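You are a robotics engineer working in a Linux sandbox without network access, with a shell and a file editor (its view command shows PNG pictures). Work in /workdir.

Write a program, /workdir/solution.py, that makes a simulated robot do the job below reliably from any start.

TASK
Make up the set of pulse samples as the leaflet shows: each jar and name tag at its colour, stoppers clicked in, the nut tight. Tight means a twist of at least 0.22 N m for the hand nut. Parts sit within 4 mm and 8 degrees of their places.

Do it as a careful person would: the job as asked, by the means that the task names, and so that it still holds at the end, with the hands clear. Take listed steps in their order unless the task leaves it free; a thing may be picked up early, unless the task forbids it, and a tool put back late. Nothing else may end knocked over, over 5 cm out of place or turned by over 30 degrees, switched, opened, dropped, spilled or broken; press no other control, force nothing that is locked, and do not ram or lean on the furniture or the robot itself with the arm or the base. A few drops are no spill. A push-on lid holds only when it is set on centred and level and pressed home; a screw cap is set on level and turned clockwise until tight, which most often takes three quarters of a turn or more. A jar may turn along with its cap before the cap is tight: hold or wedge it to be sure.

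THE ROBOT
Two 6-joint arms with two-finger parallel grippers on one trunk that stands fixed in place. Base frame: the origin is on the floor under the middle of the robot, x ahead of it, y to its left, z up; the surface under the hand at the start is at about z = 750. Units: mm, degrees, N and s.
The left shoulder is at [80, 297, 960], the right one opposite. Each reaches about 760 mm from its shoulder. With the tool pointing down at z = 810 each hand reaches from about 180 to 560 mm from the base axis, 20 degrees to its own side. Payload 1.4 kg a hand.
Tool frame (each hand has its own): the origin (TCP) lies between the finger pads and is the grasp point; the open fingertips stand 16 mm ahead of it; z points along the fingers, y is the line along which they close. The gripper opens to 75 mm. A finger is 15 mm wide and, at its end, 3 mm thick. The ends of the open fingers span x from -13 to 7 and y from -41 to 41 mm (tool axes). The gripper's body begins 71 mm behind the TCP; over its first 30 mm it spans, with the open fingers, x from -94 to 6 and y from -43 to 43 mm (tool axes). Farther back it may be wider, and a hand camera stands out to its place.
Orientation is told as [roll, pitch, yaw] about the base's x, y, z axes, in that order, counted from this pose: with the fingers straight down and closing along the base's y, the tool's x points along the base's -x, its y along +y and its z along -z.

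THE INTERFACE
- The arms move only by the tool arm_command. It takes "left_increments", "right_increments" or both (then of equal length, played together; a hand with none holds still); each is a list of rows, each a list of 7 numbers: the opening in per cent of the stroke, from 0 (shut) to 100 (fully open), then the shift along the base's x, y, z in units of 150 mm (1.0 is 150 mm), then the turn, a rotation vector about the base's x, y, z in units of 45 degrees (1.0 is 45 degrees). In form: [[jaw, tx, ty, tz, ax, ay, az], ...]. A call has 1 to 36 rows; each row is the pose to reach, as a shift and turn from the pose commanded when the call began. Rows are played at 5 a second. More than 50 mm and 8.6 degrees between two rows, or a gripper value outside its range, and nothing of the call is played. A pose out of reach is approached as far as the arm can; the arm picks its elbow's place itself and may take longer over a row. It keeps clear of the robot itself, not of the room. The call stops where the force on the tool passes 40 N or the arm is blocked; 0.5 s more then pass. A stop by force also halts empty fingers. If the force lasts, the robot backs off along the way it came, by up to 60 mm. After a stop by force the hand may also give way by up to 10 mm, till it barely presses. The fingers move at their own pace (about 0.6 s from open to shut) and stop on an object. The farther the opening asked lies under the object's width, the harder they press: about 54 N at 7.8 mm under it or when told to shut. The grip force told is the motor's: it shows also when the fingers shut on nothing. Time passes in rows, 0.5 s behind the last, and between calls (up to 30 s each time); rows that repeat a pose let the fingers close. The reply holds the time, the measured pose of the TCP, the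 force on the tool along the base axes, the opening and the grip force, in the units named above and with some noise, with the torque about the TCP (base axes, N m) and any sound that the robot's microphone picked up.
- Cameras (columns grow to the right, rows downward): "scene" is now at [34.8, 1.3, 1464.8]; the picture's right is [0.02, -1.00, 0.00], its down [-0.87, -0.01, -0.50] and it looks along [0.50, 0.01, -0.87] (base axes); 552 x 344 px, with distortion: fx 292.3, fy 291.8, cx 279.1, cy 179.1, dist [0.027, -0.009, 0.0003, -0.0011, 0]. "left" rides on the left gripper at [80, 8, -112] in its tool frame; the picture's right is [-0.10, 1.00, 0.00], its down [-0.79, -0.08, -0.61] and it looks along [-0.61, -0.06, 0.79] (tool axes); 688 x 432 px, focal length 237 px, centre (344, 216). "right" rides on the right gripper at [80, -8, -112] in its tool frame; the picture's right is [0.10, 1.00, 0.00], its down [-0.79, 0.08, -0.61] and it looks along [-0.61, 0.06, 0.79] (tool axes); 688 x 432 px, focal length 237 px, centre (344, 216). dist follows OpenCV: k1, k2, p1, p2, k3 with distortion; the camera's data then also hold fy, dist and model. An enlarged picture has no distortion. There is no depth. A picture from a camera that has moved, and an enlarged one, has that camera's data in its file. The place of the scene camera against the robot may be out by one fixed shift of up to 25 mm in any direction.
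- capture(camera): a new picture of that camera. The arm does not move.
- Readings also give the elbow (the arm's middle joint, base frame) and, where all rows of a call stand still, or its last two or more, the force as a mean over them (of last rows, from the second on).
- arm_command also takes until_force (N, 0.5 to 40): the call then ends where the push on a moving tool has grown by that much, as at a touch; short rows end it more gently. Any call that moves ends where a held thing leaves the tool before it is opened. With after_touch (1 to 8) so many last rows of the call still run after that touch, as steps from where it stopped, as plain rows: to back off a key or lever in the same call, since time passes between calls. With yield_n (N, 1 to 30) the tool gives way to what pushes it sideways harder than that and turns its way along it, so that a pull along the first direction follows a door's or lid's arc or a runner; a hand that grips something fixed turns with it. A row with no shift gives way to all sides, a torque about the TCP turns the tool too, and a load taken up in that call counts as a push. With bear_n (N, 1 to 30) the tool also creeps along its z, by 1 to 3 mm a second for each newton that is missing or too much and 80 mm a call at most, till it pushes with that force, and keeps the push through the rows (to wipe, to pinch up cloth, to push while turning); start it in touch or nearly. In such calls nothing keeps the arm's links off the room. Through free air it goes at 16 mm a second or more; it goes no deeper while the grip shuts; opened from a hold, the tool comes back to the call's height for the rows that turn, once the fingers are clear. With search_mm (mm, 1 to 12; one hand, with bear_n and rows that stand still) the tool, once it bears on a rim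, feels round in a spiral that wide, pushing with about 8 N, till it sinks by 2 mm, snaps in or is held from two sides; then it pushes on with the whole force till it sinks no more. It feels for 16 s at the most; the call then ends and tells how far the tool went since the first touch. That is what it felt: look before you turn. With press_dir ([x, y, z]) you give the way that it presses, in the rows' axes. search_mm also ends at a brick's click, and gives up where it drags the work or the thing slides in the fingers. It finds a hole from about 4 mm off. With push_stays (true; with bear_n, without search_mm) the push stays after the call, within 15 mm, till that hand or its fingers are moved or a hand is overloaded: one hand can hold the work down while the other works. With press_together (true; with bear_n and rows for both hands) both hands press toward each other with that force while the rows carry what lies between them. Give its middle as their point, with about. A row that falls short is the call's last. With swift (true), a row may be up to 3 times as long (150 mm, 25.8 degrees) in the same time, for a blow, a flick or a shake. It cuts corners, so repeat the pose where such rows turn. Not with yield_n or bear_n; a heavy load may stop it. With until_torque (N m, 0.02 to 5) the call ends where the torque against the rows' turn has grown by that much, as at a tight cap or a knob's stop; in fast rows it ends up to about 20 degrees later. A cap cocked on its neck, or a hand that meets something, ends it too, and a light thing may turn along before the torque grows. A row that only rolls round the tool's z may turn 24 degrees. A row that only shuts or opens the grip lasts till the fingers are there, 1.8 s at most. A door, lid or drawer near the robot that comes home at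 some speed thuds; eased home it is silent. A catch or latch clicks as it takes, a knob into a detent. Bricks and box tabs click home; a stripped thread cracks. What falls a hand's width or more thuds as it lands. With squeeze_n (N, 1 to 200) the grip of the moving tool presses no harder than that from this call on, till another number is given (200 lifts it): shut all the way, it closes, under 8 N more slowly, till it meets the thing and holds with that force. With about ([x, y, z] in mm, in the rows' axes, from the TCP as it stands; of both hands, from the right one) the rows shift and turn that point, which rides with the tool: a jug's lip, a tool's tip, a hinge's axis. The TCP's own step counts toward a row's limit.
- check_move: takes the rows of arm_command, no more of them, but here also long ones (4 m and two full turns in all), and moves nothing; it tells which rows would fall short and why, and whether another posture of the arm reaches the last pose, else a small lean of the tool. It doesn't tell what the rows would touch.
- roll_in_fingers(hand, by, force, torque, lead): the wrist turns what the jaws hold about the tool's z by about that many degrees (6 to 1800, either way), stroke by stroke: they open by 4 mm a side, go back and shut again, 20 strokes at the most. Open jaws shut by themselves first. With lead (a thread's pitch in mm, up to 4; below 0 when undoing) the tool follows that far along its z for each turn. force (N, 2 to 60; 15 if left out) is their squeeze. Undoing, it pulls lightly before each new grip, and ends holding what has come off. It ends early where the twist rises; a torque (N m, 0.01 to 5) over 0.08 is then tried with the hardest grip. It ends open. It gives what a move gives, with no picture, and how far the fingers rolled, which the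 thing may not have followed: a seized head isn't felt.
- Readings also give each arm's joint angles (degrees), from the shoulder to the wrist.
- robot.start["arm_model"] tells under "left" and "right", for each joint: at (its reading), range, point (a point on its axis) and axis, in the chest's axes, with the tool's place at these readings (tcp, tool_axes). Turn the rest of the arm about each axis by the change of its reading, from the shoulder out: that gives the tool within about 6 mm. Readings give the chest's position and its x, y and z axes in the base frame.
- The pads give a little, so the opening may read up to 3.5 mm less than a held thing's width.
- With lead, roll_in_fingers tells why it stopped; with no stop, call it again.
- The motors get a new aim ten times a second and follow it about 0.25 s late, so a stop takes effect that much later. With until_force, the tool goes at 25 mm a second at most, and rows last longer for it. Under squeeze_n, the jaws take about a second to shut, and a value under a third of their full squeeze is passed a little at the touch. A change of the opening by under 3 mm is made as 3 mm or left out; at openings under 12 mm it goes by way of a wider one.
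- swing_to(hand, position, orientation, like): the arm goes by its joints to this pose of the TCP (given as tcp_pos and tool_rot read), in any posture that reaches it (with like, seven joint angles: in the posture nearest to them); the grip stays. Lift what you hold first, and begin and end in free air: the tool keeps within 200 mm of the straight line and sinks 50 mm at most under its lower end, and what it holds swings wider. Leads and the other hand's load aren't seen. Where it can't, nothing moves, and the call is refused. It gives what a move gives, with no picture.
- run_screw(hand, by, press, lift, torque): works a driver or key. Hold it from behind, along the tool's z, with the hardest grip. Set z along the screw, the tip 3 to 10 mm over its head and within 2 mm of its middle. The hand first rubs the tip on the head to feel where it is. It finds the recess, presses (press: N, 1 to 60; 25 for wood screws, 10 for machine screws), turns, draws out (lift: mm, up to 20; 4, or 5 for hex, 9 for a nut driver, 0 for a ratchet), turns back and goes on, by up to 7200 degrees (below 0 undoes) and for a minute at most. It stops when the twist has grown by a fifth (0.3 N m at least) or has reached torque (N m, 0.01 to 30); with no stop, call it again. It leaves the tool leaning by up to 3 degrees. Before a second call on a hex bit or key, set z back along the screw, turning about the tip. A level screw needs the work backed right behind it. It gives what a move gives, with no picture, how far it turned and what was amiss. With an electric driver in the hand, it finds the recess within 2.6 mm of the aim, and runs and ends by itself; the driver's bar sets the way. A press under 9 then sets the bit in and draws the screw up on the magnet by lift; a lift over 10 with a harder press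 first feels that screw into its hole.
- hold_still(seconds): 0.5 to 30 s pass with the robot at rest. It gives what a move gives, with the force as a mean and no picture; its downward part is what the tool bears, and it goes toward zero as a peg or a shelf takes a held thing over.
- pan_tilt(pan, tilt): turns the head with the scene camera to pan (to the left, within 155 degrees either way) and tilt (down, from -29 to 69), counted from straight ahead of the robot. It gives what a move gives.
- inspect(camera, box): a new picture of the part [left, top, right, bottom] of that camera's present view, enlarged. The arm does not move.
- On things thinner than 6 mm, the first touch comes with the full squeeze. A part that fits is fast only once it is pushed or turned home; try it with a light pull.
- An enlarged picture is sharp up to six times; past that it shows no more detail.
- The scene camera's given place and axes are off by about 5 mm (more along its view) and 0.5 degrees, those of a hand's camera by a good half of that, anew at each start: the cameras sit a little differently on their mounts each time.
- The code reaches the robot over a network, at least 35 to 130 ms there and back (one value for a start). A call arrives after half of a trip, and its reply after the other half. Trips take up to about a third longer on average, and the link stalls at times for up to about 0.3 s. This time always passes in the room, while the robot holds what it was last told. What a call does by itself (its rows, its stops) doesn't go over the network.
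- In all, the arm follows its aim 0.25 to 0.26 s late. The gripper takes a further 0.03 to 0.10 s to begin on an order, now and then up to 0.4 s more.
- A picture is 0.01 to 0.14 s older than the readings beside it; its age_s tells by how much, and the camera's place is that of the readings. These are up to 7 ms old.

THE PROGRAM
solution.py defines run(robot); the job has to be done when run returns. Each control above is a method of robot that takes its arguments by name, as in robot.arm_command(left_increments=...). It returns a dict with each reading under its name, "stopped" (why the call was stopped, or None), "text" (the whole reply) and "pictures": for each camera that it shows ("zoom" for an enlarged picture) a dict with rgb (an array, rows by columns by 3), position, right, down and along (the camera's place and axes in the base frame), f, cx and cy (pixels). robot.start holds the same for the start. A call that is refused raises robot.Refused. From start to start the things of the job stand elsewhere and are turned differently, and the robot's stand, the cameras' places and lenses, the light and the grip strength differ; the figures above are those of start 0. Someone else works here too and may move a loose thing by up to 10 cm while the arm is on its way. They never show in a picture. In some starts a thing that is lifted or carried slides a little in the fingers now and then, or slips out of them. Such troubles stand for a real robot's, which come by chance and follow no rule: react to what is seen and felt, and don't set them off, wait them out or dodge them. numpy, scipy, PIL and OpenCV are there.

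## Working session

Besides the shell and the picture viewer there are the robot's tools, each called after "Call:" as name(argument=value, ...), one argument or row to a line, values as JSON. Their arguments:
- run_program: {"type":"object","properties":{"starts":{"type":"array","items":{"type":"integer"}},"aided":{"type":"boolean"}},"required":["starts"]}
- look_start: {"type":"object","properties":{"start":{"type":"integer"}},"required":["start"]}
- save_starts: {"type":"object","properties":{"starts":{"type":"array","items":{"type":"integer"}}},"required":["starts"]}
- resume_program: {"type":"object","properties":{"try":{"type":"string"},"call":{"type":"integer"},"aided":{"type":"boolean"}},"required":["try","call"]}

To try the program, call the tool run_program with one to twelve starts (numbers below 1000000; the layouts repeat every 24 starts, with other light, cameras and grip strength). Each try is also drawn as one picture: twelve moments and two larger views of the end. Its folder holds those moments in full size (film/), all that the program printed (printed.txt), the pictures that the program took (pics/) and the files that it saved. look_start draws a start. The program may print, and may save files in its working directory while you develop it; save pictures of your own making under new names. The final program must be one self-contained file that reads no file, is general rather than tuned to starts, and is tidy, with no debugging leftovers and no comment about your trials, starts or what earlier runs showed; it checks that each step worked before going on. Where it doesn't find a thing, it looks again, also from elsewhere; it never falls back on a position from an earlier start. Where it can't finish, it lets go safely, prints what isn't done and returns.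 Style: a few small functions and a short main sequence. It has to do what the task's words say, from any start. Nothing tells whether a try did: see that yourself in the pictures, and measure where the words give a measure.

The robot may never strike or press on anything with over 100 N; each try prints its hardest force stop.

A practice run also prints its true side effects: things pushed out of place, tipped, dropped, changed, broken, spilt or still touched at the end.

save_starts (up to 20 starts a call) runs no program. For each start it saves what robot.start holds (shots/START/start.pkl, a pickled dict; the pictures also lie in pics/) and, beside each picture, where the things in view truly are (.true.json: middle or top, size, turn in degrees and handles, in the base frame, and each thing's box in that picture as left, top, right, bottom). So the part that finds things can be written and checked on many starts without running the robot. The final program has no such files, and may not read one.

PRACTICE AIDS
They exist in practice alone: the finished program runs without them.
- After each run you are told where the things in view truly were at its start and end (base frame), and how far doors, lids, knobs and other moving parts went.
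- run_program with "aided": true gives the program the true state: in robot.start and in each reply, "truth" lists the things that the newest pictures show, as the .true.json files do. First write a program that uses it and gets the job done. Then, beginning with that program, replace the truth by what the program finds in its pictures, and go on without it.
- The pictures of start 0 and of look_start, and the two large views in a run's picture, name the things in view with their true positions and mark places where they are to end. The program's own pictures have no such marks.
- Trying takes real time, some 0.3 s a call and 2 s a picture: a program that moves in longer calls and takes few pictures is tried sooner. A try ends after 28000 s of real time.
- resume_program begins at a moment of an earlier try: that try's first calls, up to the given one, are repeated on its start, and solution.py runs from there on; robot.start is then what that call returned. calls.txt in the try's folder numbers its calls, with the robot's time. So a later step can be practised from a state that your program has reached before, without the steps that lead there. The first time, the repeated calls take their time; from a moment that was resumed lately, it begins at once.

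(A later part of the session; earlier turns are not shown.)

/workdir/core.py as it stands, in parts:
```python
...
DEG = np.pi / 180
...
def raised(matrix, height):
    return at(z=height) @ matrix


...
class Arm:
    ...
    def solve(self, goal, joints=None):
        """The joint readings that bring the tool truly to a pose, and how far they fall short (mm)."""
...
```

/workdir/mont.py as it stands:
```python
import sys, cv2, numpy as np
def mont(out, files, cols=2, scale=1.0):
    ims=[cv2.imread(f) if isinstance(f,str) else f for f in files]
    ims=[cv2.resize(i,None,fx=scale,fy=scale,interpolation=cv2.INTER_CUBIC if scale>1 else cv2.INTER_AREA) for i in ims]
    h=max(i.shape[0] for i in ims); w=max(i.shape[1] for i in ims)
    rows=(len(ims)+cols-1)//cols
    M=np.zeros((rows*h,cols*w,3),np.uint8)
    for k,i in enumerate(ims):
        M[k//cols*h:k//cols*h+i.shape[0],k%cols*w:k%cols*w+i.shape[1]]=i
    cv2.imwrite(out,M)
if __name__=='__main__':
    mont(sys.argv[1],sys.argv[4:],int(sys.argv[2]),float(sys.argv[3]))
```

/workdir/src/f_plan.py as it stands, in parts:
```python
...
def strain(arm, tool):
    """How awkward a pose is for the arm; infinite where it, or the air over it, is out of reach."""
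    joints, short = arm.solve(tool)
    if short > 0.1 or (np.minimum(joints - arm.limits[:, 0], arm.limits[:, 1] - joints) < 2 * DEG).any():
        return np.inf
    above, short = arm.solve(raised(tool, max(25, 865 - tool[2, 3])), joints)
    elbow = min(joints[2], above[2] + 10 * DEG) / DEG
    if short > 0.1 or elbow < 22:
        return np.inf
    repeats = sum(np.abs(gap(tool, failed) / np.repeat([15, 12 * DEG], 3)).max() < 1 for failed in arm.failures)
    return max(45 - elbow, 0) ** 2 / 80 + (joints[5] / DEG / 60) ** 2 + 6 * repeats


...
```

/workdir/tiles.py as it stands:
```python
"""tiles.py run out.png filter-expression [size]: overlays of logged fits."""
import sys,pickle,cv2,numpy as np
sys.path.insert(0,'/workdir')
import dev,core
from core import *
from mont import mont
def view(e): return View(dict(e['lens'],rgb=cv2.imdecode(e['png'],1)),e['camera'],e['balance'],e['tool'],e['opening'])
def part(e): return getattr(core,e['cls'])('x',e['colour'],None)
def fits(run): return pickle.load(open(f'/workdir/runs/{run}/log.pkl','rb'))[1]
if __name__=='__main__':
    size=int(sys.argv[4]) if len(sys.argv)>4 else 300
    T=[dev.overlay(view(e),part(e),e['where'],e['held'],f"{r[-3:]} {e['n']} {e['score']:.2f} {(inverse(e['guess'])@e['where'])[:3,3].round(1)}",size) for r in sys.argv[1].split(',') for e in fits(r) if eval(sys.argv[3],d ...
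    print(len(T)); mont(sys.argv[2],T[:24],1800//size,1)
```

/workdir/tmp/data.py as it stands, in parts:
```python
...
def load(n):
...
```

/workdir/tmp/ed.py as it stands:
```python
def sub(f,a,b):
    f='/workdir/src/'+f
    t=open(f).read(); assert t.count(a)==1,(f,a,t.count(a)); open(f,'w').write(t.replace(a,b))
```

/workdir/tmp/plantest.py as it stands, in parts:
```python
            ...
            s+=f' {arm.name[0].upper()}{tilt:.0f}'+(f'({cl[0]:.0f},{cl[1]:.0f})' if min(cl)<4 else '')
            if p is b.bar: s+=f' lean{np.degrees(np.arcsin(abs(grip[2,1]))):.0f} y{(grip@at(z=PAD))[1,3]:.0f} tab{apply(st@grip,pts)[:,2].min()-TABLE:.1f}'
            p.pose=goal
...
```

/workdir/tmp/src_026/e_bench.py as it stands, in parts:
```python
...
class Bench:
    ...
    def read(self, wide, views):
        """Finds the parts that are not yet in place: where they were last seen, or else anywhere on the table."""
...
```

Call:
run_program(
  starts=[168,170,172,175,176,178,179,181],
)

```text
start 168: the program ran to its end; ended at 1670 s after 648 calls; force stops 0; side effects: none; picture: runs/034_start168/film.png
truly, at the start (base frame, mm): black sample jar middle [562.0, 396.0, 781.0], turned -13.0 degrees; black name tag middle [535.0, 73.0, 772.0], turned -100.0 degrees; red sample jar middle [294.0, 300.0, 781.0], turned 163.0 degrees; red name tag middle [543.0, -168.0, 772.0], turned -86.0 degrees; green sample jar middle [560.0, 317.0, 781.0], turned -130.0 degrees; green name tag middle [546.0, 138.0, 772.0], turned -100.0 degrees; yellow sample jar middle [604.0, 558.0, 781.0], turned 9.0 degrees; yellow name tag middle [557.0, 203.0, 772.0], turned -100.0 degrees; white sample jar middle [454.0, 320.0, 781.0], turned -173.0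 degrees; white name tag middle [533.0, -36.0, 772.0], turned -86.0 degrees; orange sample jar middle [395.0, 412.0, 781.0], turned -101.0 degrees; orange name tag middle [538.0, -102.0, 772.0], turned -86.0 degrees; keeper bar middle [621.0, 18.0, 769.0], turned -90.0 degrees; small stopper middle [404.0, -270.0, 765.0], turned 65.0 degrees; small stopper middle [408.0, -339.0, 765.0], turned 80.0 degrees; small stopper middle [481.0, -323.0, 765.0], turned 33.0 degrees
truly, at the end (base frame, mm): black sample jar middle [460.0, 211.0, 789.0], turned -81.0 degrees; black name tag middle [413.0, 212.0, 776.0], turned -90.0 degrees; red sample jar middle [460.0, 147.0, 789.0], turned -174.0 degrees; red name tag middle [414.0, 146.0, 776.0], turned -90.0 degrees; green sample jar middle [460.0, 80.0, 789.0], turned 153.0 degrees; green name tag middle [413.0, 79.0, 776.0], turned -91.0 degrees; yellow sample jar middle [459.0, -21.0, 789.0], turned -103.0 degrees; yellow name tag middle [413.0, -20.0, 776.0], turned -90.0 degrees; white sample jar middle [458.0, -87.0, 789.0], turned 122.0 degrees; white name tag middle [413.0, -87.0, 776.0], turned -90.0 degrees; orange sample jar middle [458.0, -153.0, 789.0], turned -169.0 degrees; orange name tag middle [413.0, -153.0, 776.0], turned -90.0 degrees; keeper bar middle [460.0, 30.0, 829.0], turned -90.0 degrees; small stopper middle [458.0, -153.0, 826.0], turned 81.0 degrees; small stopper middle [458.0, -87.0, 826.0], turned 114.0 degrees; small stopper middle [459.0, -21.0, 826.0], turned 71.0 degrees
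The set is made up; the wrist read 0.53 N m against the nut.
real 3056s calls 648

start 170: the program ran to its end; ended at 1407 s after 587 calls; force stops 0; side effects: none; picture: runs/034_start170/film.png
truly, at the start (base frame, mm): black sample jar middle [486.0, 386.0, 781.0], turned -95.0 degrees; black name tag middle [545.0, 86.0, 772.0], turned -90.0 degrees; red sample jar middle [344.0, 157.0, 781.0], turned -127.0 degrees; red name tag middle [559.0, -167.0, 772.0], turned -84.0 degrees; green sample jar middle [408.0, 316.0, 781.0], turned -152.0 degrees; green name tag middle [545.0, 152.0, 772.0], turned -90.0 degrees; yellow sample jar middle [415.0, 392.0, 781.0], turned 156.0 degrees; yellow name tag middle [545.0, 218.0, 772.0], turned -90.0 degrees; white sample jar middle [312.0, 387.0, 781.0], turned 34.0 degrees; white name tag middle [546.0, -35.0, 772.0], turned -84.0 degrees; orange sample jar middle [514.0, 455.0, 781.0], turned -160.0 degrees; orange name tag middle [552.0, -101.0, 772.0], turned -84.0 degrees; keeper bar middle [629.0, 19.0, 769.0], turned -88.0 degrees; small stopper middle [360.0, -326.0, 765.0], turned 166.0 degrees; small stopper middle [314.0, -449.0, 765.0], turned 53.0 degrees; small stopper middle [385.0, -248.0, 765.0], turned 76.0 degrees
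truly, at the end (base frame, mm): black sample jar middle [459.0, 212.0, 789.0], turned -164.0 degrees; black name tag middle [413.0, 212.0, 776.0], turned -90.0 degrees; red sample jar middle [458.0, 147.0, 789.0], turned -121.0 degrees; red name tag middle [413.0, 146.0, 776.0], turned -90.0 degrees; green sample jar middle [459.0, 80.0, 789.0], turned 133.0 degrees; green name tag middle [413.0, 81.0, 776.0], turned -90.0 degrees; yellow sample jar middle [458.0, -19.0, 789.0], turned 72.0 degrees; yellow name tag middle [413.0, -19.0, 776.0], turned -90.0 degrees; white sample jar middle [458.0, -86.0, 789.0], turned -60.0 degrees; white name tag middle [413.0, -86.0, 776.0], turned -90.0 degrees; orange sample jar middle [460.0, -152.0, 789.0], turned 84.0 degrees; orange name tag middle [412.0, -152.0, 776.0], turned -90.0 degrees; keeper bar middle [458.0, 30.0, 829.0], turned -90.0 degrees; small stopper middle [458.0, -86.0, 826.0], turned -162.0 degrees; small stopper middle [460.0, -152.0, 826.0], turned 118.0 degrees; small stopper middle [458.0, -19.0, 826.0], turned 100.0 degrees
The set is made up; the wrist read 0.59 N m against the nut.
real 2696s calls 587

start 172: the program ran to its end; ended at 1347 s after 585 calls; force stops 0; side effects: none; picture: runs/034_start172/film.png
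truly, at the start (base frame, mm): black sample jar middle [434.0, 487.0, 781.0], turned -80.0 degrees; black name tag middle [550.0, 173.0, 772.0], turned -93.0 degrees; red sample jar middle [354.0, 362.0, 781.0], turned 156.0 degrees; red name tag middle [539.0, -94.0, 772.0], turned -95.0 degrees; green sample jar middle [505.0, 442.0, 781.0], turned -111.0 degrees; green name tag middle [554.0, 238.0, 772.0], turned -93.0 degrees; yellow sample jar middle [604.0, 549.0, 781.0], turned 88.0 degrees; yellow name tag middle [558.0, 304.0, 772.0], turned -93.0 degrees; white sample jar middle [327.0, 476.0, 781.0], turned 150.0 degrees; white name tag middle [552.0, 37.0, 772.0], turned -95.0 degrees; orange sample jar middle [374.0, 625.0, 781.0], turned -28.0 degrees; orange name tag middle [546.0, -29.0, 772.0], turned -95.0 degrees; keeper bar middle [623.0, 123.0, 769.0], turned -91.0 degrees; small stopper middle [386.0, -229.0, 765.0], turned -88.0 degrees; small stopper middle [416.0, -361.0, 765.0], turned 112.0 degrees; small stopper middle [514.0, -231.0, 765.0], turned 157.0 degrees
truly, at the end (base frame, mm): black sample jar middle [460.0, 312.0, 789.0], turned -59.0 degrees; black name tag middle [415.0, 312.0, 776.0], turned -90.0 degrees; red sample jar middle [460.0, 245.0, 789.0], turned 137.0 degrees; red name tag middle [414.0, 246.0, 776.0], turned -90.0 degrees; green sample jar middle [461.0, 178.0, 789.0], turned 155.0 degrees; green name tag middle [415.0, 180.0, 776.0], turned -91.0 degrees; yellow sample jar middle [459.0, 79.0, 789.0], turned 133.0 degrees; yellow name tag middle [414.0, 80.0, 776.0], turned -91.0 degrees; white sample jar middle [461.0, 13.0, 789.0], turned 79.0 degrees; white name tag middle [414.0, 14.0, 776.0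], turned -89.0 degrees; orange sample jar middle [461.0, -53.0, 789.0], turned -132.0 degrees; orange name tag middle [414.0, -53.0, 776.0], turned -91.0 degrees; keeper bar middle [461.0, 129.0, 829.0], turned -90.0 degrees; small stopper middle [461.0, -53.0, 826.0], turned -69.0 degrees; small stopper middle [461.0, 13.0, 826.0], turned 161.0 degrees; small stopper middle [461.0, 178.0, 826.0], turned -126.0 degrees
The set is made up; the wrist read 0.62 N m against the nut.
real 2470s calls 585

start 175: the program ran to its end; ended at 1325 s after 567 calls; force stops 0; side effects: none; picture: runs/034_start175/film.png
truly, at the start (base frame, mm): black sample jar middle [576.0, 281.0, 781.0], turned -179.0 degrees; black name tag middle [531.0, -34.0, 772.0], turned -89.0 degrees; red sample jar middle [326.0, 172.0, 781.0], turned -77.0 degrees; red name tag middle [532.0, -254.0, 772.0], turned -91.0 degrees; green sample jar middle [428.0, 198.0, 781.0], turned -179.0 degrees; green name tag middle [530.0, 32.0, 772.0], turned -89.0 degrees; yellow sample jar middle [552.0, 384.0, 781.0], turned -85.0 degrees; yellow name tag middle [530.0, 98.0, 772.0], turned -89.0 degrees; white sample jar middle [406.0, 274.0, 781.0], turned -111.0 degrees; white name tag middle [535.0, -122.0, 772.0], turned -91.0 degrees; orange sample jar middle [312.0, 305.0, 781.0], turned -8.0 degrees; orange name tag middle [533.0, -188.0, 772.0], turned -91.0 degrees; keeper bar middle [606.0, -8.0, 769.0], turned -91.0 degrees; small stopper middle [319.0, -288.0, 765.0], turned 161.0 degrees; small stopper middle [300.0, -470.0, 765.0], turned -43.0 degrees; small stopper middle [354.0, -399.0, 765.0], turned -143.0 degrees
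truly, at the end (base frame, mm): black sample jar middle [459.0, 111.0, 789.0], turned 113.0 degrees; black name tag middle [414.0, 111.0, 776.0], turned -90.0 degrees; red sample jar middle [460.0, 44.0, 789.0], turned -85.0 degrees; red name tag middle [414.0, 46.0, 776.0], turned -90.0 degrees; green sample jar middle [460.0, -21.0, 789.0], turned 127.0 degrees; green name tag middle [414.0, -20.0, 776.0], turned -90.0 degrees; yellow sample jar middle [458.0, -120.0, 789.0], turned -172.0 degrees; yellow name tag middle [413.0, -120.0, 776.0], turned -90.0 degrees; white sample jar middle [459.0, -186.0, 789.0], turned -164.0 degrees; white name tag middle [414.0, -187.0, 776.0], turned -90.0 degrees; orange sample jar middle [459.0, -253.0, 789.0], turned -75.0 degrees; orange name tag middle [414.0, -252.0, 776.0], turned -90.0 degrees; keeper bar middle [460.0, -71.0, 829.0], turned -90.0 degrees; small stopper middle [459.0, -253.0, 826.0], turned 134.0 degrees; small stopper middle [459.0, -186.0, 826.0], turned 23.0 degrees; small stopper middle [458.0, -120.0, 826.0], turned -100.0 degrees
The set is made up; the wrist read 0.56 N m against the nut.
real 2618s calls 567

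start 176: the program ran to its end; ended at 1551 s after 616 calls; force stops 1, the hardest at 40 N; side effects: none; picture: runs/034_start176/film.png
truly, at the start (base frame, mm): black sample jar middle [469.0, 442.0, 781.0], turned -71.0 degrees; black name tag middle [543.0, 133.0, 772.0], turned -90.0 degrees; red sample jar middle [329.0, 247.0, 781.0], turned -93.0 degrees; red name tag middle [547.0, -144.0, 772.0], turned -90.0 degrees; green sample jar middle [542.0, 373.0, 781.0], turned -169.0 degrees; green name tag middle [544.0, 199.0, 772.0], turned -90.0 degrees; yellow sample jar middle [564.0, 531.0, 781.0], turned -58.0 degrees; yellow name tag middle [544.0, 265.0, 772.0], turned -90.0 degrees; white sample jar middle [261.0, 397.0, 781.0], turned 42.0 degrees; white name tag middle [547.0, -12.0, 772.0], turned -90.0 degrees; orange sample jar middle [397.0, 592.0, 781.0], turned 42.0 degrees; orange name tag middle [547.0, -78.0, 772.0], turned -90.0 degrees; keeper bar middle [625.0, -26.0, 769.0], turned -91.0 degrees; small stopper middle [387.0, -270.0, 765.0], turned 1.0 degrees; small stopper middle [404.0, -373.0, 765.0], turned 168.0 degrees; small stopper middle [509.0, -275.0, 765.0], turned -23.0 degrees
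truly, at the end (base frame, mm): black sample jar middle [460.0, 262.0, 789.0], turned -95.0 degrees; black name tag middle [414.0, 263.0, 776.0], turned -90.0 degrees; red sample jar middle [460.0, 196.0, 789.0], turned -96.0 degrees; red name tag middle [414.0, 196.0, 776.0], turned -90.0 degrees; green sample jar middle [459.0, 130.0, 789.0], turned 111.0 degrees; green name tag middle [413.0, 131.0, 776.0], turned -90.0 degrees; yellow sample jar middle [458.0, 30.0, 789.0], turned -134.0 degrees; yellow name tag middle [414.0, 31.0, 776.0], turned -90.0 degrees; white sample jar middle [458.0, -36.0, 789.0], turned -65.0 degrees; white name tag middle [413.0, -36.0, 776.0], turned -90.0 degrees; orange sample jar middle [458.0, -101.0, 789.0], turned -45.0 degrees; orange name tag middle [413.0, -102.0, 776.0], turned -90.0 degrees; keeper bar middle [460.0, 80.0, 829.0], turned -90.0 degrees; small stopper middle [458.0, -101.0, 826.0], turned 23.0 degrees; small stopper middle [458.0, -36.0, 826.0], turned -146.0 degrees; small stopper middle [458.0, 30.0, 826.0], turned 13.0 degrees
Setback: a move of the left arm fell short: stopped in row 10 (left hand): the force on the tool passed its limit at 40 N (the readings are from after the stop); the commanded pose is now the measured one
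The set is made up; the wrist read 0.54 N m against the nut.
real 2861s calls 616

start 178: the program ran to its end; ended at 1429 s after 574 calls; force stops 0; side effects: none; picture: runs/034_start178/film.png
truly, at the start (base frame, mm): black sample jar middle [532.0, 436.0, 781.0], turned 122.0 degrees; black name tag middle [535.0, 103.0, 772.0], turned -98.0 degrees; red sample jar middle [318.0, 285.0, 781.0], turned -32.0 degrees; red name tag middle [556.0, -161.0, 772.0], turned -83.0 degrees; green sample jar middle [448.0, 320.0, 781.0], turned -32.0 degrees; green name tag middle [544.0, 169.0, 772.0], turned -98.0 degrees; yellow sample jar middle [583.0, 560.0, 781.0], turned 68.0 degrees; yellow name tag middle [553.0, 234.0, 772.0], turned -98.0 degrees; white sample jar middle [339.0, 371.0, 781.0], turned 121.0 degrees; white name tag middle [541.0, -30.0, 772.0], turned -83.0 degrees; orange sample jar middle [453.0, 533.0, 781.0], turned -26.0 degrees; orange name tag middle [549.0, -95.0, 772.0], turned -83.0 degrees; keeper bar middle [629.0, 48.0, 769.0], turned -92.0 degrees; small stopper middle [318.0, -375.0, 765.0], turned -158.0 degrees; small stopper middle [424.0, -548.0, 765.0], turned 27.0 degrees; small stopper middle [485.0, -338.0, 765.0], turned 165.0 degrees
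truly, at the end (base frame, mm): black sample jar middle [461.0, 212.0, 789.0], turned 110.0 degrees; black name tag middle [414.0, 211.0, 776.0], turned -90.0 degrees; red sample jar middle [459.0, 145.0, 789.0], turned -47.0 degrees; red name tag middle [414.0, 146.0, 776.0], turned -90.0 degrees; green sample jar middle [460.0, 80.0, 789.0], turned -108.0 degrees; green name tag middle [414.0, 80.0, 776.0], turned -89.0 degrees; yellow sample jar middle [459.0, -20.0, 789.0], turned -26.0 degrees; yellow name tag middle [414.0, -20.0, 776.0], turned -90.0 degrees; white sample jar middle [458.0, -86.0, 789.0], turned 66.0 degrees; white name tag middle [413.0, -86.0, 776.0], turned -91.0 degrees; orange sample jar middle [459.0, -153.0, 789.0], turned -119.0 degrees; orange name tag middle [413.0, -152.0, 776.0], turned -90.0 degrees; keeper bar middle [460.0, 30.0, 829.0], turned -90.0 degrees; small stopper middle [459.0, -153.0, 826.0], turned -123.0 degrees; small stopper middle [460.0, 80.0, 826.0], turned 101.0 degrees; small stopper middle [459.0, -20.0, 826.0], turned -156.0 degrees
The set is made up; the wrist read 0.52 N m against the nut.
real 2657s calls 574

start 179: the program ran to its end; ended at 1471 s after 647 calls; force stops 0; side effects: none; picture: runs/034_start179/film.png
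truly, at the start (base frame, mm): black sample jar middle [543.0, 516.0, 781.0], turned 143.0 degrees; black name tag middle [537.0, 159.0, 772.0], turned -90.0 degrees; red sample jar middle [322.0, 300.0, 781.0], turned 121.0 degrees; red name tag middle [547.0, -79.0, 772.0], turned -94.0 degrees; green sample jar middle [521.0, 425.0, 781.0], turned -160.0 degrees; green name tag middle [537.0, 225.0, 772.0], turned -90.0 degrees; yellow sample jar middle [493.0, 614.0, 781.0], turned 111.0 degrees; yellow name tag middle [538.0, 291.0, 772.0], turned -90.0 degrees; white sample jar middle [400.0, 462.0, 781.0], turned 30.0 degrees; white name tag middle [557.0, 53.0, 772.0], turned -94.0 degrees; orange sample jar middle [332.0, 595.0, 781.0], turned 78.0 degrees; orange name tag middle [552.0, -13.0, 772.0], turned -94.0 degrees; keeper bar middle [650.0, 64.0, 769.0], turned -87.0 degrees; small stopper middle [267.0, -212.0, 765.0], turned 16.0 degrees; small stopper middle [366.0, -283.0, 765.0], turned -33.0 degrees; small stopper middle [450.0, -247.0, 765.0], turned -73.0 degrees
truly, at the end (base frame, mm): black sample jar middle [462.0, 312.0, 789.0], turned 120.0 degrees; black name tag middle [415.0, 311.0, 776.0], turned -90.0 degrees; red sample jar middle [460.0, 245.0, 789.0], turned 114.0 degrees; red name tag middle [415.0, 246.0, 776.0], turned -90.0 degrees; green sample jar middle [462.0, 179.0, 789.0], turned 109.0 degrees; green name tag middle [415.0, 180.0, 776.0], turned -90.0 degrees; yellow sample jar middle [461.0, 80.0, 789.0], turned 16.0 degrees; yellow name tag middle [415.0, 80.0, 776.0], turned -90.0 degrees; white sample jar middle [461.0, 12.0, 789.0], turned -3.0 degrees; white name tag middle [414.0, 14.0, 776.0], turned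 -90.0 degrees; orange sample jar middle [459.0, -52.0, 789.0], turned -10.0 degrees; orange name tag middle [414.0, -52.0, 776.0], turned -89.0 degrees; keeper bar middle [462.0, 130.0, 829.0], turned -90.0 degrees; small stopper middle [459.0, -52.0, 826.0], turned -19.0 degrees; small stopper middle [461.0, 12.0, 826.0], turned 3.0 degrees; small stopper middle [462.0, 179.0, 826.0], turned 6.0 degrees
Setback: a move of the left arm fell short: stopped in row 5 (left hand): the held thing left the tool; the commanded pose is now the measured one
The set is made up; the wrist read 0.51 N m against the nut.
real 2739s calls 647

start 181: the program ran to its end; ended at 1380 s after 604 calls; force stops 0; side effects: none; picture: runs/034_start181/film.png
truly, at the start (base frame, mm): black sample jar middle [527.0, 325.0, 781.0], turned 172.0 degrees; black name tag middle [538.0, 0.0, 772.0], turned -89.0 degrees; red sample jar middle [312.0, 218.0, 781.0], turned -158.0 degrees; red name tag middle [543.0, -300.0, 772.0], turned -85.0 degrees; green sample jar middle [504.0, 221.0, 781.0], turned 154.0 degrees; green name tag middle [537.0, 66.0, 772.0], turned -89.0 degrees; yellow sample jar middle [455.0, 452.0, 781.0], turned -176.0 degrees; yellow name tag middle [535.0, 132.0, 772.0], turned -89.0 degrees; white sample jar middle [397.0, 217.0, 781.0], turned -174.0 degrees; white name tag middle [531.0, -169.0, 772.0], turned -85.0 degrees; orange sample jar middle [349.0, 350.0, 781.0], turned -18.0 degrees; orange name tag middle [537.0, -234.0, 772.0], turned -85.0 degrees; keeper bar middle [610.0, -182.0, 769.0], turned -88.0 degrees; small stopper middle [283.0, -362.0, 765.0], turned 177.0 degrees; small stopper middle [303.0, -464.0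, 765.0], turned 176.0 degrees; small stopper middle [397.0, -428.0, 765.0], turned 170.0 degrees
truly, at the end (base frame, mm): black sample jar middle [462.0, 111.0, 789.0], turned 114.0 degrees; black name tag middle [415.0, 111.0, 776.0], turned -90.0 degrees; red sample jar middle [460.0, 45.0, 789.0], turned -178.0 degrees; red name tag middle [415.0, 45.0, 776.0], turned -90.0 degrees; green sample jar middle [461.0, -20.0, 789.0], turned 96.0 degrees; green name tag middle [415.0, -20.0, 776.0], turned -90.0 degrees; yellow sample jar middle [460.0, -121.0, 789.0], turned 128.0 degrees; yellow name tag middle [415.0, -120.0, 776.0], turned -90.0 degrees; white sample jar middle [460.0, -187.0, 789.0], turned 98.0 degrees; white name tag middle [414.0, -187.0, 776.0], turned -91.0 degrees; orange sample jar middle [460.0, -254.0, 789.0], turned -124.0 degrees; orange name tag middle [414.0, -252.0, 776.0], turned -90.0 degrees; keeper bar middle [461.0, -71.0, 829.0], turned -90.0 degrees; small stopper middle [460.0, -254.0, 826.0], turned -116.0 degrees; small stopper middle [460.0, -187.0, 826.0], turned -119.0 degrees; small stopper middle [460.0, -121.0, 826.0], turned -145.0 degrees
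Setback: the red jar is not where it was
The set is made up; the wrist read 0.54 N m against the nut.
real 2671s calls 604
```

```bash
cd /workdir; python3 summ.py runs/034_start168 runs/034_start176 runs/034_start179 runs/034_start181 runs/034_start170 runs/034_start172 runs/034_start175 runs/034_start178 | awk '(length($0)>118 && !/\|/) || /==/ || /!!/' | cut -c1-360; grep -n -B14 -A12 "passed its limit" runs/034_start176/log.txt | head -60 | cut -c1-170
```

```text
== runs/034_start168
keeper bar       L33  616,  21      s.96(4) a2 s.92 G-2.9 h.93 h.88 T50 S r r r h.88 T51 S r r r h.90 T54 S r L-2 s.84 =1,-2,1 #534
== runs/034_start176
yellow jar       L15  571, 520      s.95(11) !STOP the force on the tool pa !!FAILED a move of the left arm fell short: stopped in row 10 (left hand !!SETBACK a move of the left arm fell short: stopped in row 10 (left han ?keeper bar 0.75 [628.95 -36.4  763.99] ?green name tag 0.82 [548.17 187.54 754.  ] ?orange name tag 0.96 [551.91 -88.31 754.  ] ?red name
== runs/034_start179
white jar        L15  415, 446      s.92 a4 a1 s.92 G2.5 !STOP the held thing left the  !!FAILED a move of the left arm fell short: stopped in row 5 (left hand) !!SETBACK a move of the left arm fell short: stopped in row 5 (left hand ?keeper bar 0.7 [661.39  47.48 763.99] ?green name tag 0.92 [551.01 209.08 754.  ] ?orange name tag 0.96 [563.88 -28.28 754.  
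== runs/034_start181
red jar          L15  308, 217      s.11(13) !!FAILED the red jar is not where it was !!SETBACK the red jar is not where it was ?keeper bar 0.72 [ 606.57 -180.81  764.  ] ?green name tag 0.91 [532.41  66.95 754.  ] ?orange name tag 0.98 [ 534.19 -233.8   754.  ] ?red name tag 0.99 [ 540.62 -299.44  754.  ] ?yellow name tag 0.95 [530.42 132.8  754.  ] ?black 
== runs/034_start170
== runs/034_start172
== runs/034_start175
== runs/034_start178
123-   [145] held green jar: 0.87 d[0.79 0.04 0.97] r[-0.19  0.03 -0.  ]
124-   tray [ 0.36 -1.64  0.43 -0.12  0.02 -0.06] 125
125-   hover error [-0.89 -3.13  0.67] [-0.11 -0.25 -0.31]
126-      trim 0 [-1.17 -2.86] 6.9 -0.30
127-      trim 1 [-2.36  0.22] 7.7 0.16
128-      trim 2 [ 0.22 -0.07] 7.6 -0.09
129-   sunk [-1.16  0.63 -2.15] [ 0.29 -0.26]
130-   rocked [-0.66  1.54 -4.45] [-1.16 -0.77]
131-   lowered [-0.67  0.12 -0.56]
132-   [153] see green jar: 0.89 d[-2.51  0.64  2.1 ] r[-0.04 -0.09  0.  ]
133-   rests [0.09 0.91 2.43]
134-CHECKPOINT 153 t=None
135-yellow jar left tilt 15 [571.1 519.5 750. ] -> [466.09  19.96 757.51]
136-   [155] see yellow jar: 0.95 d[9.73 1.95 4.82] r[ 0.12 -0.1  -0.  ]
137:   [156] arm_command stopped=stopped in row 10 (left hand): the force on the tool passed its limit at 40 N (the readings are from after the stop); the commanded pose 
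138:FAILED a move of the left arm fell short: stopped in row 10 (left hand): the force on the tool passed its limit at 40 N (the readings are from after the stop); the co
139:SETBACK a move of the left arm fell short: stopped in row 10 (left hand): the force on the tool passed its limit at 40 N (the readings are from after the stop); the c
140-   search keeper bar 0.75 [628.95 -36.4  763.99]
141-   search green name tag 0.82 [548.17 187.54 754.  ]
142-   search orange name tag 0.96 [551.91 -88.31 754.  ]
143-   search red name tag 0.99 [ 551.94 -154.68  754.  ]
144-   search yellow name tag 0.97 [549.6  254.01 754.  ]
145-   search black name tag 0.79 [548.39 122.72 754.  ]
146-   search white name tag 0.83 [551.99 -22.24 754.  ]
147-   search stopper of the black jar 0.95 [ 391.84 -280.26  750.  ]
148-   search stopper of the red jar 0.94 [ 408.87 -383.28  750.  ]
149-   search stopper of the green jar 0.92 [ 514.12 -285.78  750.  ]
150-   search stopper of the yellow jar 0.92 [ 598.56 -451.88  750.  ]
151-   search stopper of the white jar 0.91 [ 725.2  -215.42  750.  ]
```

```bash
cd /workdir; python3 tiles.py 034_start176 tmp/v.png "cls=='Jar' and colour=='yellow'" 360; grep -n "yellow jar" runs/034_start176/log.txt | cut -c1-150; python3 - <<'E'
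import pickle,numpy as np
L,F=pickle.load(open('/workdir/runs/034_start176/log.pkl','rb'))
for k,f,kw,rep in L:
    if 153<=k<=180 and f in('arm_command','swing_to'): print(k,f,rep['left_tcp_pos'],rep['left_tool_rot'],rep['left_force'],rep['left_width'],[round(x) for x in rep['left_joint angles']],rep.get('heard'))
    if k==156: print(np.round(np.array(kw['left_increments'])*[1,150,150,150,45,45,45],1))
E
```

```text
7
11:   search stopper of the yellow jar 0.92 [ 514.11 -285.77  750.  ]
17:   search yellow jar 0.65 [571.09 519.49 750.  ]
32:   search stopper of the yellow jar 0.92 [ 598.56 -451.89  750.  ]
38:   search yellow jar 0.65 [571.1 519.5 750. ]
135:yellow jar left tilt 15 [571.1 519.5 750. ] -> [466.09  19.96 757.51]
136:   [155] see yellow jar: 0.95 d[9.73 1.95 4.82] r[ 0.12 -0.1  -0.  ]
150:   search stopper of the yellow jar 0.92 [ 598.56 -451.88  750.  ]
153:   search yellow jar 0.65 [571.1 519.5 750. ]
155:yellow jar left tilt 20 [571.1 519.5 750. ] -> [465.94  20.07 757.48]
156:   [173] see yellow jar: 0.97 d[2.92 2.75 2.27] r[ 0.05 -0.08  0.  ]
160:   [177] see yellow jar: 0.96 d[-0.62 -1.04 -1.57] r[0.02 0.04 0.  ]
162:   [182] held yellow jar: 0.39 d[0.16 0.54 0.16] r[ 0.27 -0.05  0.  ]
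163:   [182] held yellow jar: 0.87 d[0.86 0.28 1.49] r[ 0.1  -0.06 -0.  ]
173:   [193] see yellow jar: 0.90 d[-2.51 -0.1   2.16] r[ 0.03 -0.03 -0.  ]
218:stopper of the yellow jar right tilt 15 [ 514.12 -285.78  750.  ] -> [465.94  20.07 810.48]
219:   [235] see stopper of the yellow jar: 0.83 d[-1.38  0.03  1.29] r[-0.09 -0.01  0.  ]
222:   [238] see stopper of the yellow jar: 0.88 d[ 0.38  0.22 -0.53] r[-0.   -0.09 -0.  ]
224:   [242] held stopper of the yellow jar: 0.74 d[-0.08 -0.38  0.25] r[-0.28 -0.02 -0.  ]
226:   [242] see yellow jar: 0.72 d[-0.55  1.14  0.  ] r[ 0.03  0.14 -0.  ]
154 arm_command [556.8, 540.5, 844.2] [-1.9, -19.7, 26.8] [12.4, 5.0, 0.4] 58.8 [-26, 66, 0, 34, 60, 88, 0] None
156 arm_command [538.3, 532.4, 801.8] [-1.9, -12.1, 26.8] [11.9, 6.6, -2.5] 58.8 [-26, 73, 0, 29, 66, 88, 0] None
[[ 78.7  -3.9  -5.9 -20.1  -1.7   2.6  -1.3]
 [ 78.7  -3.9  -4.4 -19.7  -1.6   2.6  -1.1]
 [ 78.7  -3.8  -2.7 -19.3  -1.6   2.5  -1. ]
 [ 78.7  -3.4  -1.2 -18.8  -1.5   2.5  -0.9]
 [ 78.7  -2.6  -0.3 -18.3  -1.4   2.4  -0.8]
 [ 78.7  -1.9   0.6 -17.7  -1.4   2.4  -0.8]
 [ 78.7  -1.1   1.5 -17.2  -1.3   2.3  -0.7]
 [ 78.7  -0.4   2.4 -16.7  -1.2   2.3  -0.7]
 [ 78.7   0.3   3.2 -16.2  -1.1   2.2  -0.6]
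 [ 78.7   0.8   3.8 -15.8  -1.1   2.2  -0.6]
 [ 78.7   1.1   4.3 -15.5  -1.    2.2  -0.6]
 [ 78.7   1.    4.5 -15.3  -1.    2.1  -0.5]
 [ 78.7   1.    4.5 -15.3  -1.    2.1  -0.5]
 [ 78.7   1.    4.5 -15.3  -1.    2.1  -0.5]]
157 swing_to [539.7, 533.0, 804.1] [-1.8, -12.7, 26.8] [-7.8, -4.7, -1.0] 58.8 [-26, 72, 0, 30, 65, 88, 0] None
158 arm_command [535.4, 530.6, 793.6] [-1.8, -11.1, 26.7] [8.9, 4.8, -1.0] 58.8 [-26, 74, 0, 29, 66, 88, 0] None
159 arm_command [526.7, 527.3, 835.5] [-1.7, -10.9, 26.7] [-19.4, -10.4, -5.4] 58.8 [-26, 69, 0, 30, 71, 88, 0] None
160 arm_command [519.4, 525.0, 937.9] [-1.8, -17.5, 26.7] [-1.7, -2.1, -3.6] 58.8 [-27, 56, 0, 30, 76, 88, 0] None
161 swing_to [31.5, 527.4, 995.7] [-0.1, -2.8, 89.5] [0.4, 5.8, 3.3] 58.8 [-96, -2, 0, 103, 77, 90, -7] None
171 swing_to [548.1, 528.1, 968.2] [-0.5, -27.1, 11.3] [-8.9, -7.2, -4.6] 58.8 [-26, 54, 0, 28, 71, 83, -13] None
172 arm_command [552.5, 541.2, 842.4] [-0.9, -24.4, 11.6] [5.7, 1.7, 1.3] 58.8 [-27, 57, 0, 52, 47, 83, -14] None
174 arm_command [558.5, 545.2, 853.6] [-0.4, -25.9, 11.4] [-11.4, -7.0, -2.3] 58.8 [-27, 57, 0, 50, 48, 83, -14] None
175 arm_command [558.5, 545.8, 811.9] [-0.3, -26.2, 11.3] [0.7, -0.2, 2.8] 58.8 [-27, 58, 0, 57, 39, 83, -14] None
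176 arm_command [557.7, 543.7, 807.8] [-0.6, -25.8, 11.1] [-8.3, -5.1, 2.0] 58.8 [-27, 59, 0, 57, 39, 83, -14] None
178 arm_command [558.3, 544.5, 809.3] [-0.5, -25.9, 11.2] [3.9, 2.1, 0.1] 43.8 [-27, 59, 0, 57, 39, 83, -14] None
179 arm_command [559.1, 544.8, 827.9] [-0.6, -25.8, 11.3] [-0.4, -0.9, -3.7] 43.8 [-27, 58, 0, 54, 43, 82, -14] None
180 arm_command [456.2, 18.6, 842.9] [0.6, -26.6, -62.0] [0.4, -0.3, 1.8] 43.8 [34, 39, 0, 85, 32, 78, -26] None
```

View /workdir/tmp/v.png

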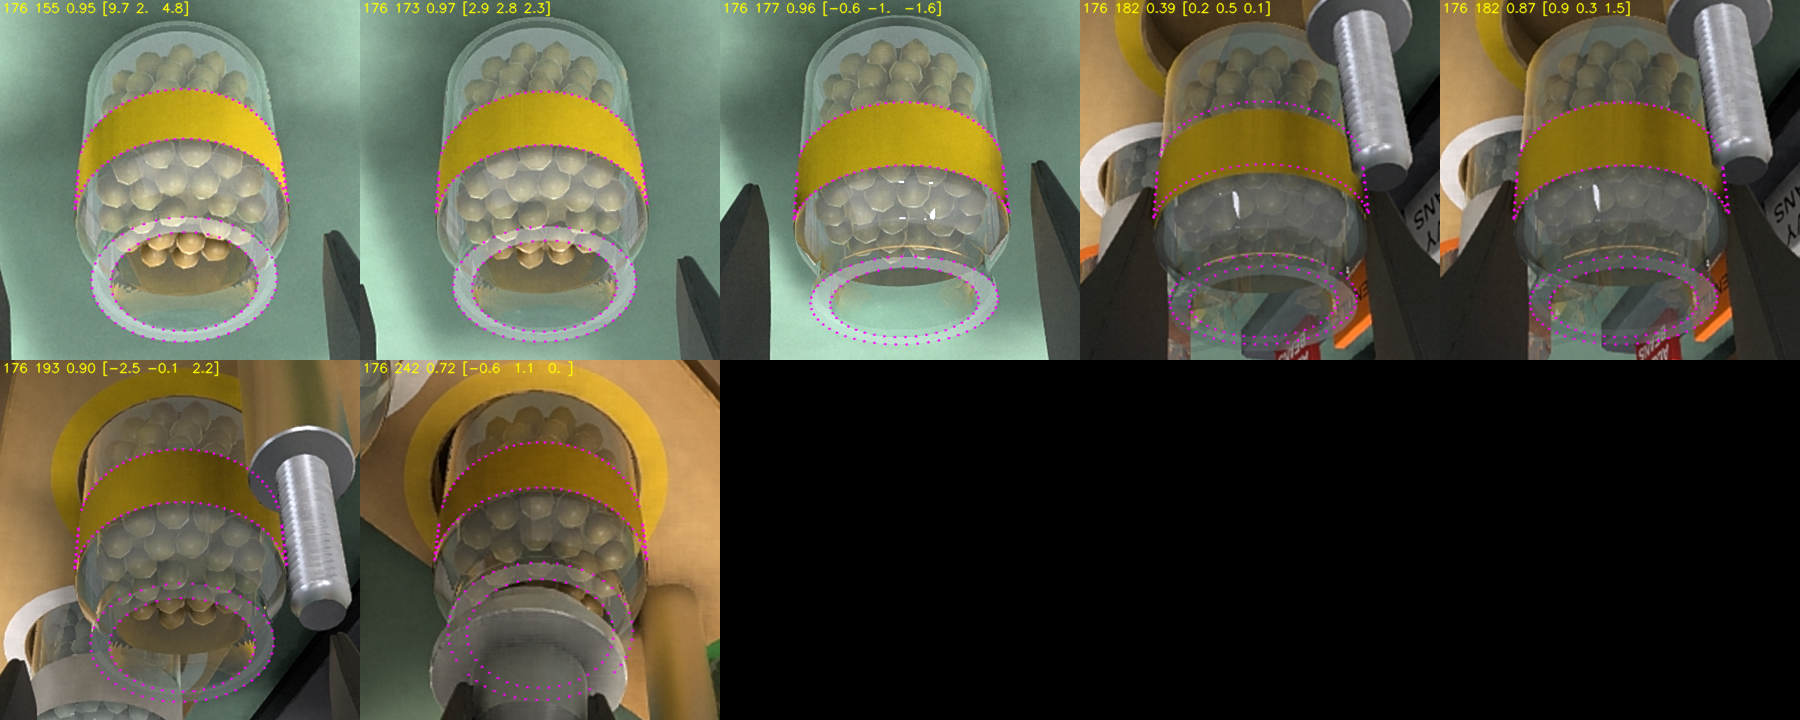

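```bash
cd /workdir/tmp; python3 - <<'E'
t=open('plantest.py').read()
t=t.replace("            if p is b.bar: s+=","""            el=[min(arm.solve(w@grip)[0][2],arm.solve(raised(w@grip,30))[0][2])/DEG for w in (st,goal)]
            if min(el)<42: s+=f'[e{el[0]:.0f},{el[1]:.0f}]'
            if p is b.bar: s+=""")
open('plantest.py','w').write(t)
E
(python3 plantest.py $(seq 24 35) > pt_a0.txt &  python3 plantest.py $(seq 36 47) > pt_b0.txt; wait); cat pt_a0.txt pt_b0.txt > p0.txt
python3 - <<'E'
from ed import sub
sub('f_plan.py',"max(45 - elbow, 0) ** 2 / 80","max(48 - elbow, 0) ** 2 / 35")
E
../build.sh; (python3 plantest.py $(seq 24 35) > pt_a1.txt &  python3 plantest.py $(seq 36 47) > pt_b1.txt; wait); cat pt_a1.txt pt_b1.txt > p1.txt; python3 - <<'E'
for a,b in zip(open('p0.txt'),open('p1.txt')):
    A=a.rsplit(' ',1)[0].split('|');B=b.rsplit(' ',1)[0].split('|')
    print(a.split()[0],'; '.join(x+(' => '+y[2:] if x!=y else '') for x,y in zip(A,B) if x!=y or '[e' in x))
E
```

```text
24 o L30[e131,42] => L15 R15; w L20[e109,42]; k L24 lean14 y133 tab2.7 => L24 lean14 y149 tab2.7
25 w L15[e127,39] => L20; o L25[e133,40]; s R15[e121,35]; s R30[e115,37] => R15 L15
26 o L30[e98,41] => L15 R15; s R20[e82,23] => R25; w R20[e39,101] => R25; k L17[e41,105] lean14 y149 tab3.4 => L24 lean14 y133 tab2.7
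27 s R20[e72,27]
28 s R20[e108,20] => R25; k L24[e42,104] lean14 y0 tab2.9 => L33 lean14 y0 tab2.4
29 w L25[e126,35] => L30; s R15[e43,33] => R20; s R25[e49,33]; b L20[e37,114] => L25; r R20[e72,39] => R25
30 s R20[e75,40]; s R52[e35,148] L15 => R55 L15; w R20[e39,104] => R25; k R33 lean14 y-133 tab2.2 => R33 lean14 y-149 tab2.2
31 b L15[e42,82] => L20; s R20[e58,35]; k R24 lean14 y-133 tab2.5 => R24 lean14 y-149 tab2.5; h L20[e74,23]
32 s R25[e59,18] => R30; s R44[e39,140] L15 => R48 L15
33 33 w L30 =>  w L15 R15; y L20[e38,42] => L25; s R15[e60,26] => R20; s R25[e80,30]; b L20[e41,110]; r R20[e69,39]; w R20[e40,106]; h L15[e59,35]
34 w L20[e135,37] => L25; s R30 L15 => R35; r R15 L15[e41,104] => R15 L20
35 o L15[e100,41]; s R20[e122,26]; w L20[e41,88]; k L33[e42,107] lean14 y149 tab2.2
36 s R15[e57,31]; w R15[e41,108] => R20; k R33[e40,103] lean14 y-25 tab2.5 => R17 lean14 y-149 tab3.7; h L52[e37,148] R15
37 s R15[e78,38]; b L25 => R25; y L25[e81,41] => L30
38 y L25[e36,60] => L30; s R15[e104,26] => R20; s R25[e116,28]; k L24 lean14 y133 tab2.6 => L24 lean14 y149 tab2.6
39 s R20[e42,133] L15 => R25 L15; o L25[e40,79]
40 s R20[e105,36]; s R30[e109,36] => R15 L15
41 w L30 => L15 R15; s R25[e61,35]; b L25[e41,116]; r R20[e77,42]; k R34[e41,110] lean17 y-149 tab1.0
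42 k L17 lean14 y149 tab3.5 => L24 lean14 y133 tab2.8
43 s R20[e84,17] => R25
44 s R15[e72,31]; s R25[e51,33]; r R20[e71,40] => R25; k R33 lean14 y-133 tab2.3 => R33 lean14 y-149 tab2.3
45 s R44[e41,140] L15; b R20[e38,39] => R25; h L15[e81,20]
46 s R25[e127,27]; w R20[e40,96] => R25; k L24 lean14 y133 tab2.6 => L24 lean14 y149 tab2.6
47 w L20[e120,37] => L25; s R20[e123,40]; s R30[e120,39]; s R15 L15 => R20 L15; w R15[e40,98] => R20
```

```bash
cd /workdir/tmp; python3 - <<'E'
from ed import sub
sub('f_plan.py',"max(48 - elbow, 0) ** 2 / 35","max(45 - elbow, 0) ** 2 / 50")
sub('f_plan.py',"elbow = min(joints[2], above[2] + 10 * DEG) / DEG","elbow = min((joints[2] + above[2]) / 2, above[2] + 10 * DEG) / DEG")
E
../build.sh; (python3 plantest.py $(seq 24 35) > pt_a1.txt &  python3 plantest.py $(seq 36 47) > pt_b1.txt; wait); cat pt_a1.txt pt_b1.txt > p1.txt; python3 - <<'E'
for a,b in zip(open('p0.txt'),open('p1.txt')):
    A=a.rsplit(' ',1)[0].split('|');B=b.rsplit(' ',1)[0].split('|')
    print(a.split()[0],'; '.join(x+(' => '+y[2:] if x!=y else '') for x,y in zip(A,B) if x!=y))
E
```

```text
24 o L30[e131,42] => L15 R15
25 
26 o L30[e98,41] => L15 R15; s R20[e82,23] => R25; k L17[e41,105] lean14 y149 tab3.4 => L24 lean14 y133 tab2.7
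27 
28 s R20[e108,20] => R25
29 s R15[e43,33] => R20; b L20[e37,114] => L25
30 s R52[e35,148] L15 => R55 L15
31 k R24 lean14 y-133 tab2.5 => R24 lean14 y-149 tab2.5
32 s R25[e59,18] => R30
33 33 w L30 =>  w L15 R15; y L20[e38,42] => L25; s R15[e60,26] => R20
34 s R30 L15 => R35
35 
36 
37 b L25 => R25
38 y L25[e36,60] => L30; s R15[e104,26] => R20
39 s R20[e42,133] L15 => R20[e42,114] L15
40 s R30[e109,36] => R15 L15
41 w L30 => L15 R15
42 
43 s R20[e84,17] => R25
44 
45 b R20[e38,39] => R25
46 
47 w R15[e40,98] => R20
```

```bash
cd /workdir; python3 summ.py runs/034_start179 | head -9 | cut -c1-150; grep -l "left the tool" runs/*/log.txt | tr '\n' ' '; for f in $(grep -l "left the tool" runs/0[23]*/log.txt); do echo $f; python3 summ.py $(dirname $f) | grep -n "held thing" | cut -c1-130; done; python3 - <<'E'
import pickle,numpy as np
L,F=pickle.load(open('/workdir/runs/034_start179/log.pkl','rb'))
i=[i for i,(k,f,kw,rep) in enumerate(L) if 'left the tool' in str(rep.get('stopped'))][0]
for k,f,kw,rep in L[i-3:i+3]:
    if f in('arm_command','swing_to'): print(k,f,rep['left_tcp_pos'],rep['left_force'],rep['left_width'],rep['left_grasp_force'],rep.get('heard'))
E
```

```text
== runs/034_start179
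red jar          L15  337, 284      s.94 s.93 G0.7 h.89 T295 S L1 s.89(3) =-3,-2,1 #78
white jar        L15  415, 446      s.92 a4 a1 s.92 G2.5 !STOP the held thing left the  !!FAILED a move of the left arm fell short: stopped in row 5 (
orange jar       L20  349, 579      s.95 s.86 G2.2 h.87 T123 S L1 s.92 =1,3,1 #115
green jar        L15  535, 409      s.93 s.95 G4.2 h.80 T121 S L0 s.93 =2,0,1 #129
black jar        L20  558, 499      s.96 a2 s.97 G1.5 h.91 T163 S L0 s.92 =-0,0,2 #149
yellow jar       L20  509, 597      s.98 a3 a3 a2 s.96 G3.5 h.86 T186 S L0 s.91 =2,2,1 #170
fallen white jar L15  453, 380      s.94(3) s.76 G2.5 h.83 L2 s.98(7) =-5,3,2
fallen white jar L30  345, 351      s1.0 a1 s.96 G3.1 h.84 L-1 s.98(4) =3,-0,-39
runs/021_start3/log.txt runs/028_start123/log.txt runs/030_start108/log.txt runs/031_start27/log.txt runs/034_start179/log.txt runs/021_start3/log.txt
2:keeper bar       L44  659,  38      s.94(3) s.89 G-1.0 h.46 h.56(5)<3> T161 s.78 S S r h.60 h.67(8) T169 s.75(5) S S r h.73 T173
runs/028_start123/log.txt
3:orange jar       L30  312, 400      s.82 s.93 G0.2 !STOP the held thing left the  !!FAILED a move of the left arm fell short: st
5:green jar        L15  487, 317      s.94 s.90 G3.3 !STOP the held thing left the  !!FAILED a move of the left arm fell short: st
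runs/030_start108/log.txt
22:keeper bar       R14  614, -74      s.91 s.87 G3.3 h.34 h.39(6)<4> !!FAILED the keeper bar is not in the hand !STOP the held th
runs/031_start27/log.txt
2:keeper bar       R34  659,  21      s.95 s.92 G0.8 h.94 !STOP the held thing left the  !!FAILED a move of the right arm fell sho
runs/034_start179/log.txt
3:white jar        L15  415, 446      s.92 a4 a1 s.92 G2.5 !STOP the held thing left the  !!FAILED a move of the left arm fell sho
85 arm_command [397.7, 458.9, 797.0] [0.7, -0.4, 0.2] 44.1 54.0 None
86 arm_command [398.1, 458.9, 817.6] [-0.6, -0.8, -4.2] 44.1 53.5 None
87 arm_command [398.3, 457.8, 923.2] [0.3, -0.2, -0.7] 0.0 41.5 None
88 swing_to [398.3, 457.9, 923.1] [0.2, -0.6, -0.6] 0.0 41.2 None
89 arm_command [398.2, 458.0, 923.1] [1.8, 1.1, 0.4] 58.9 0.1 None
```

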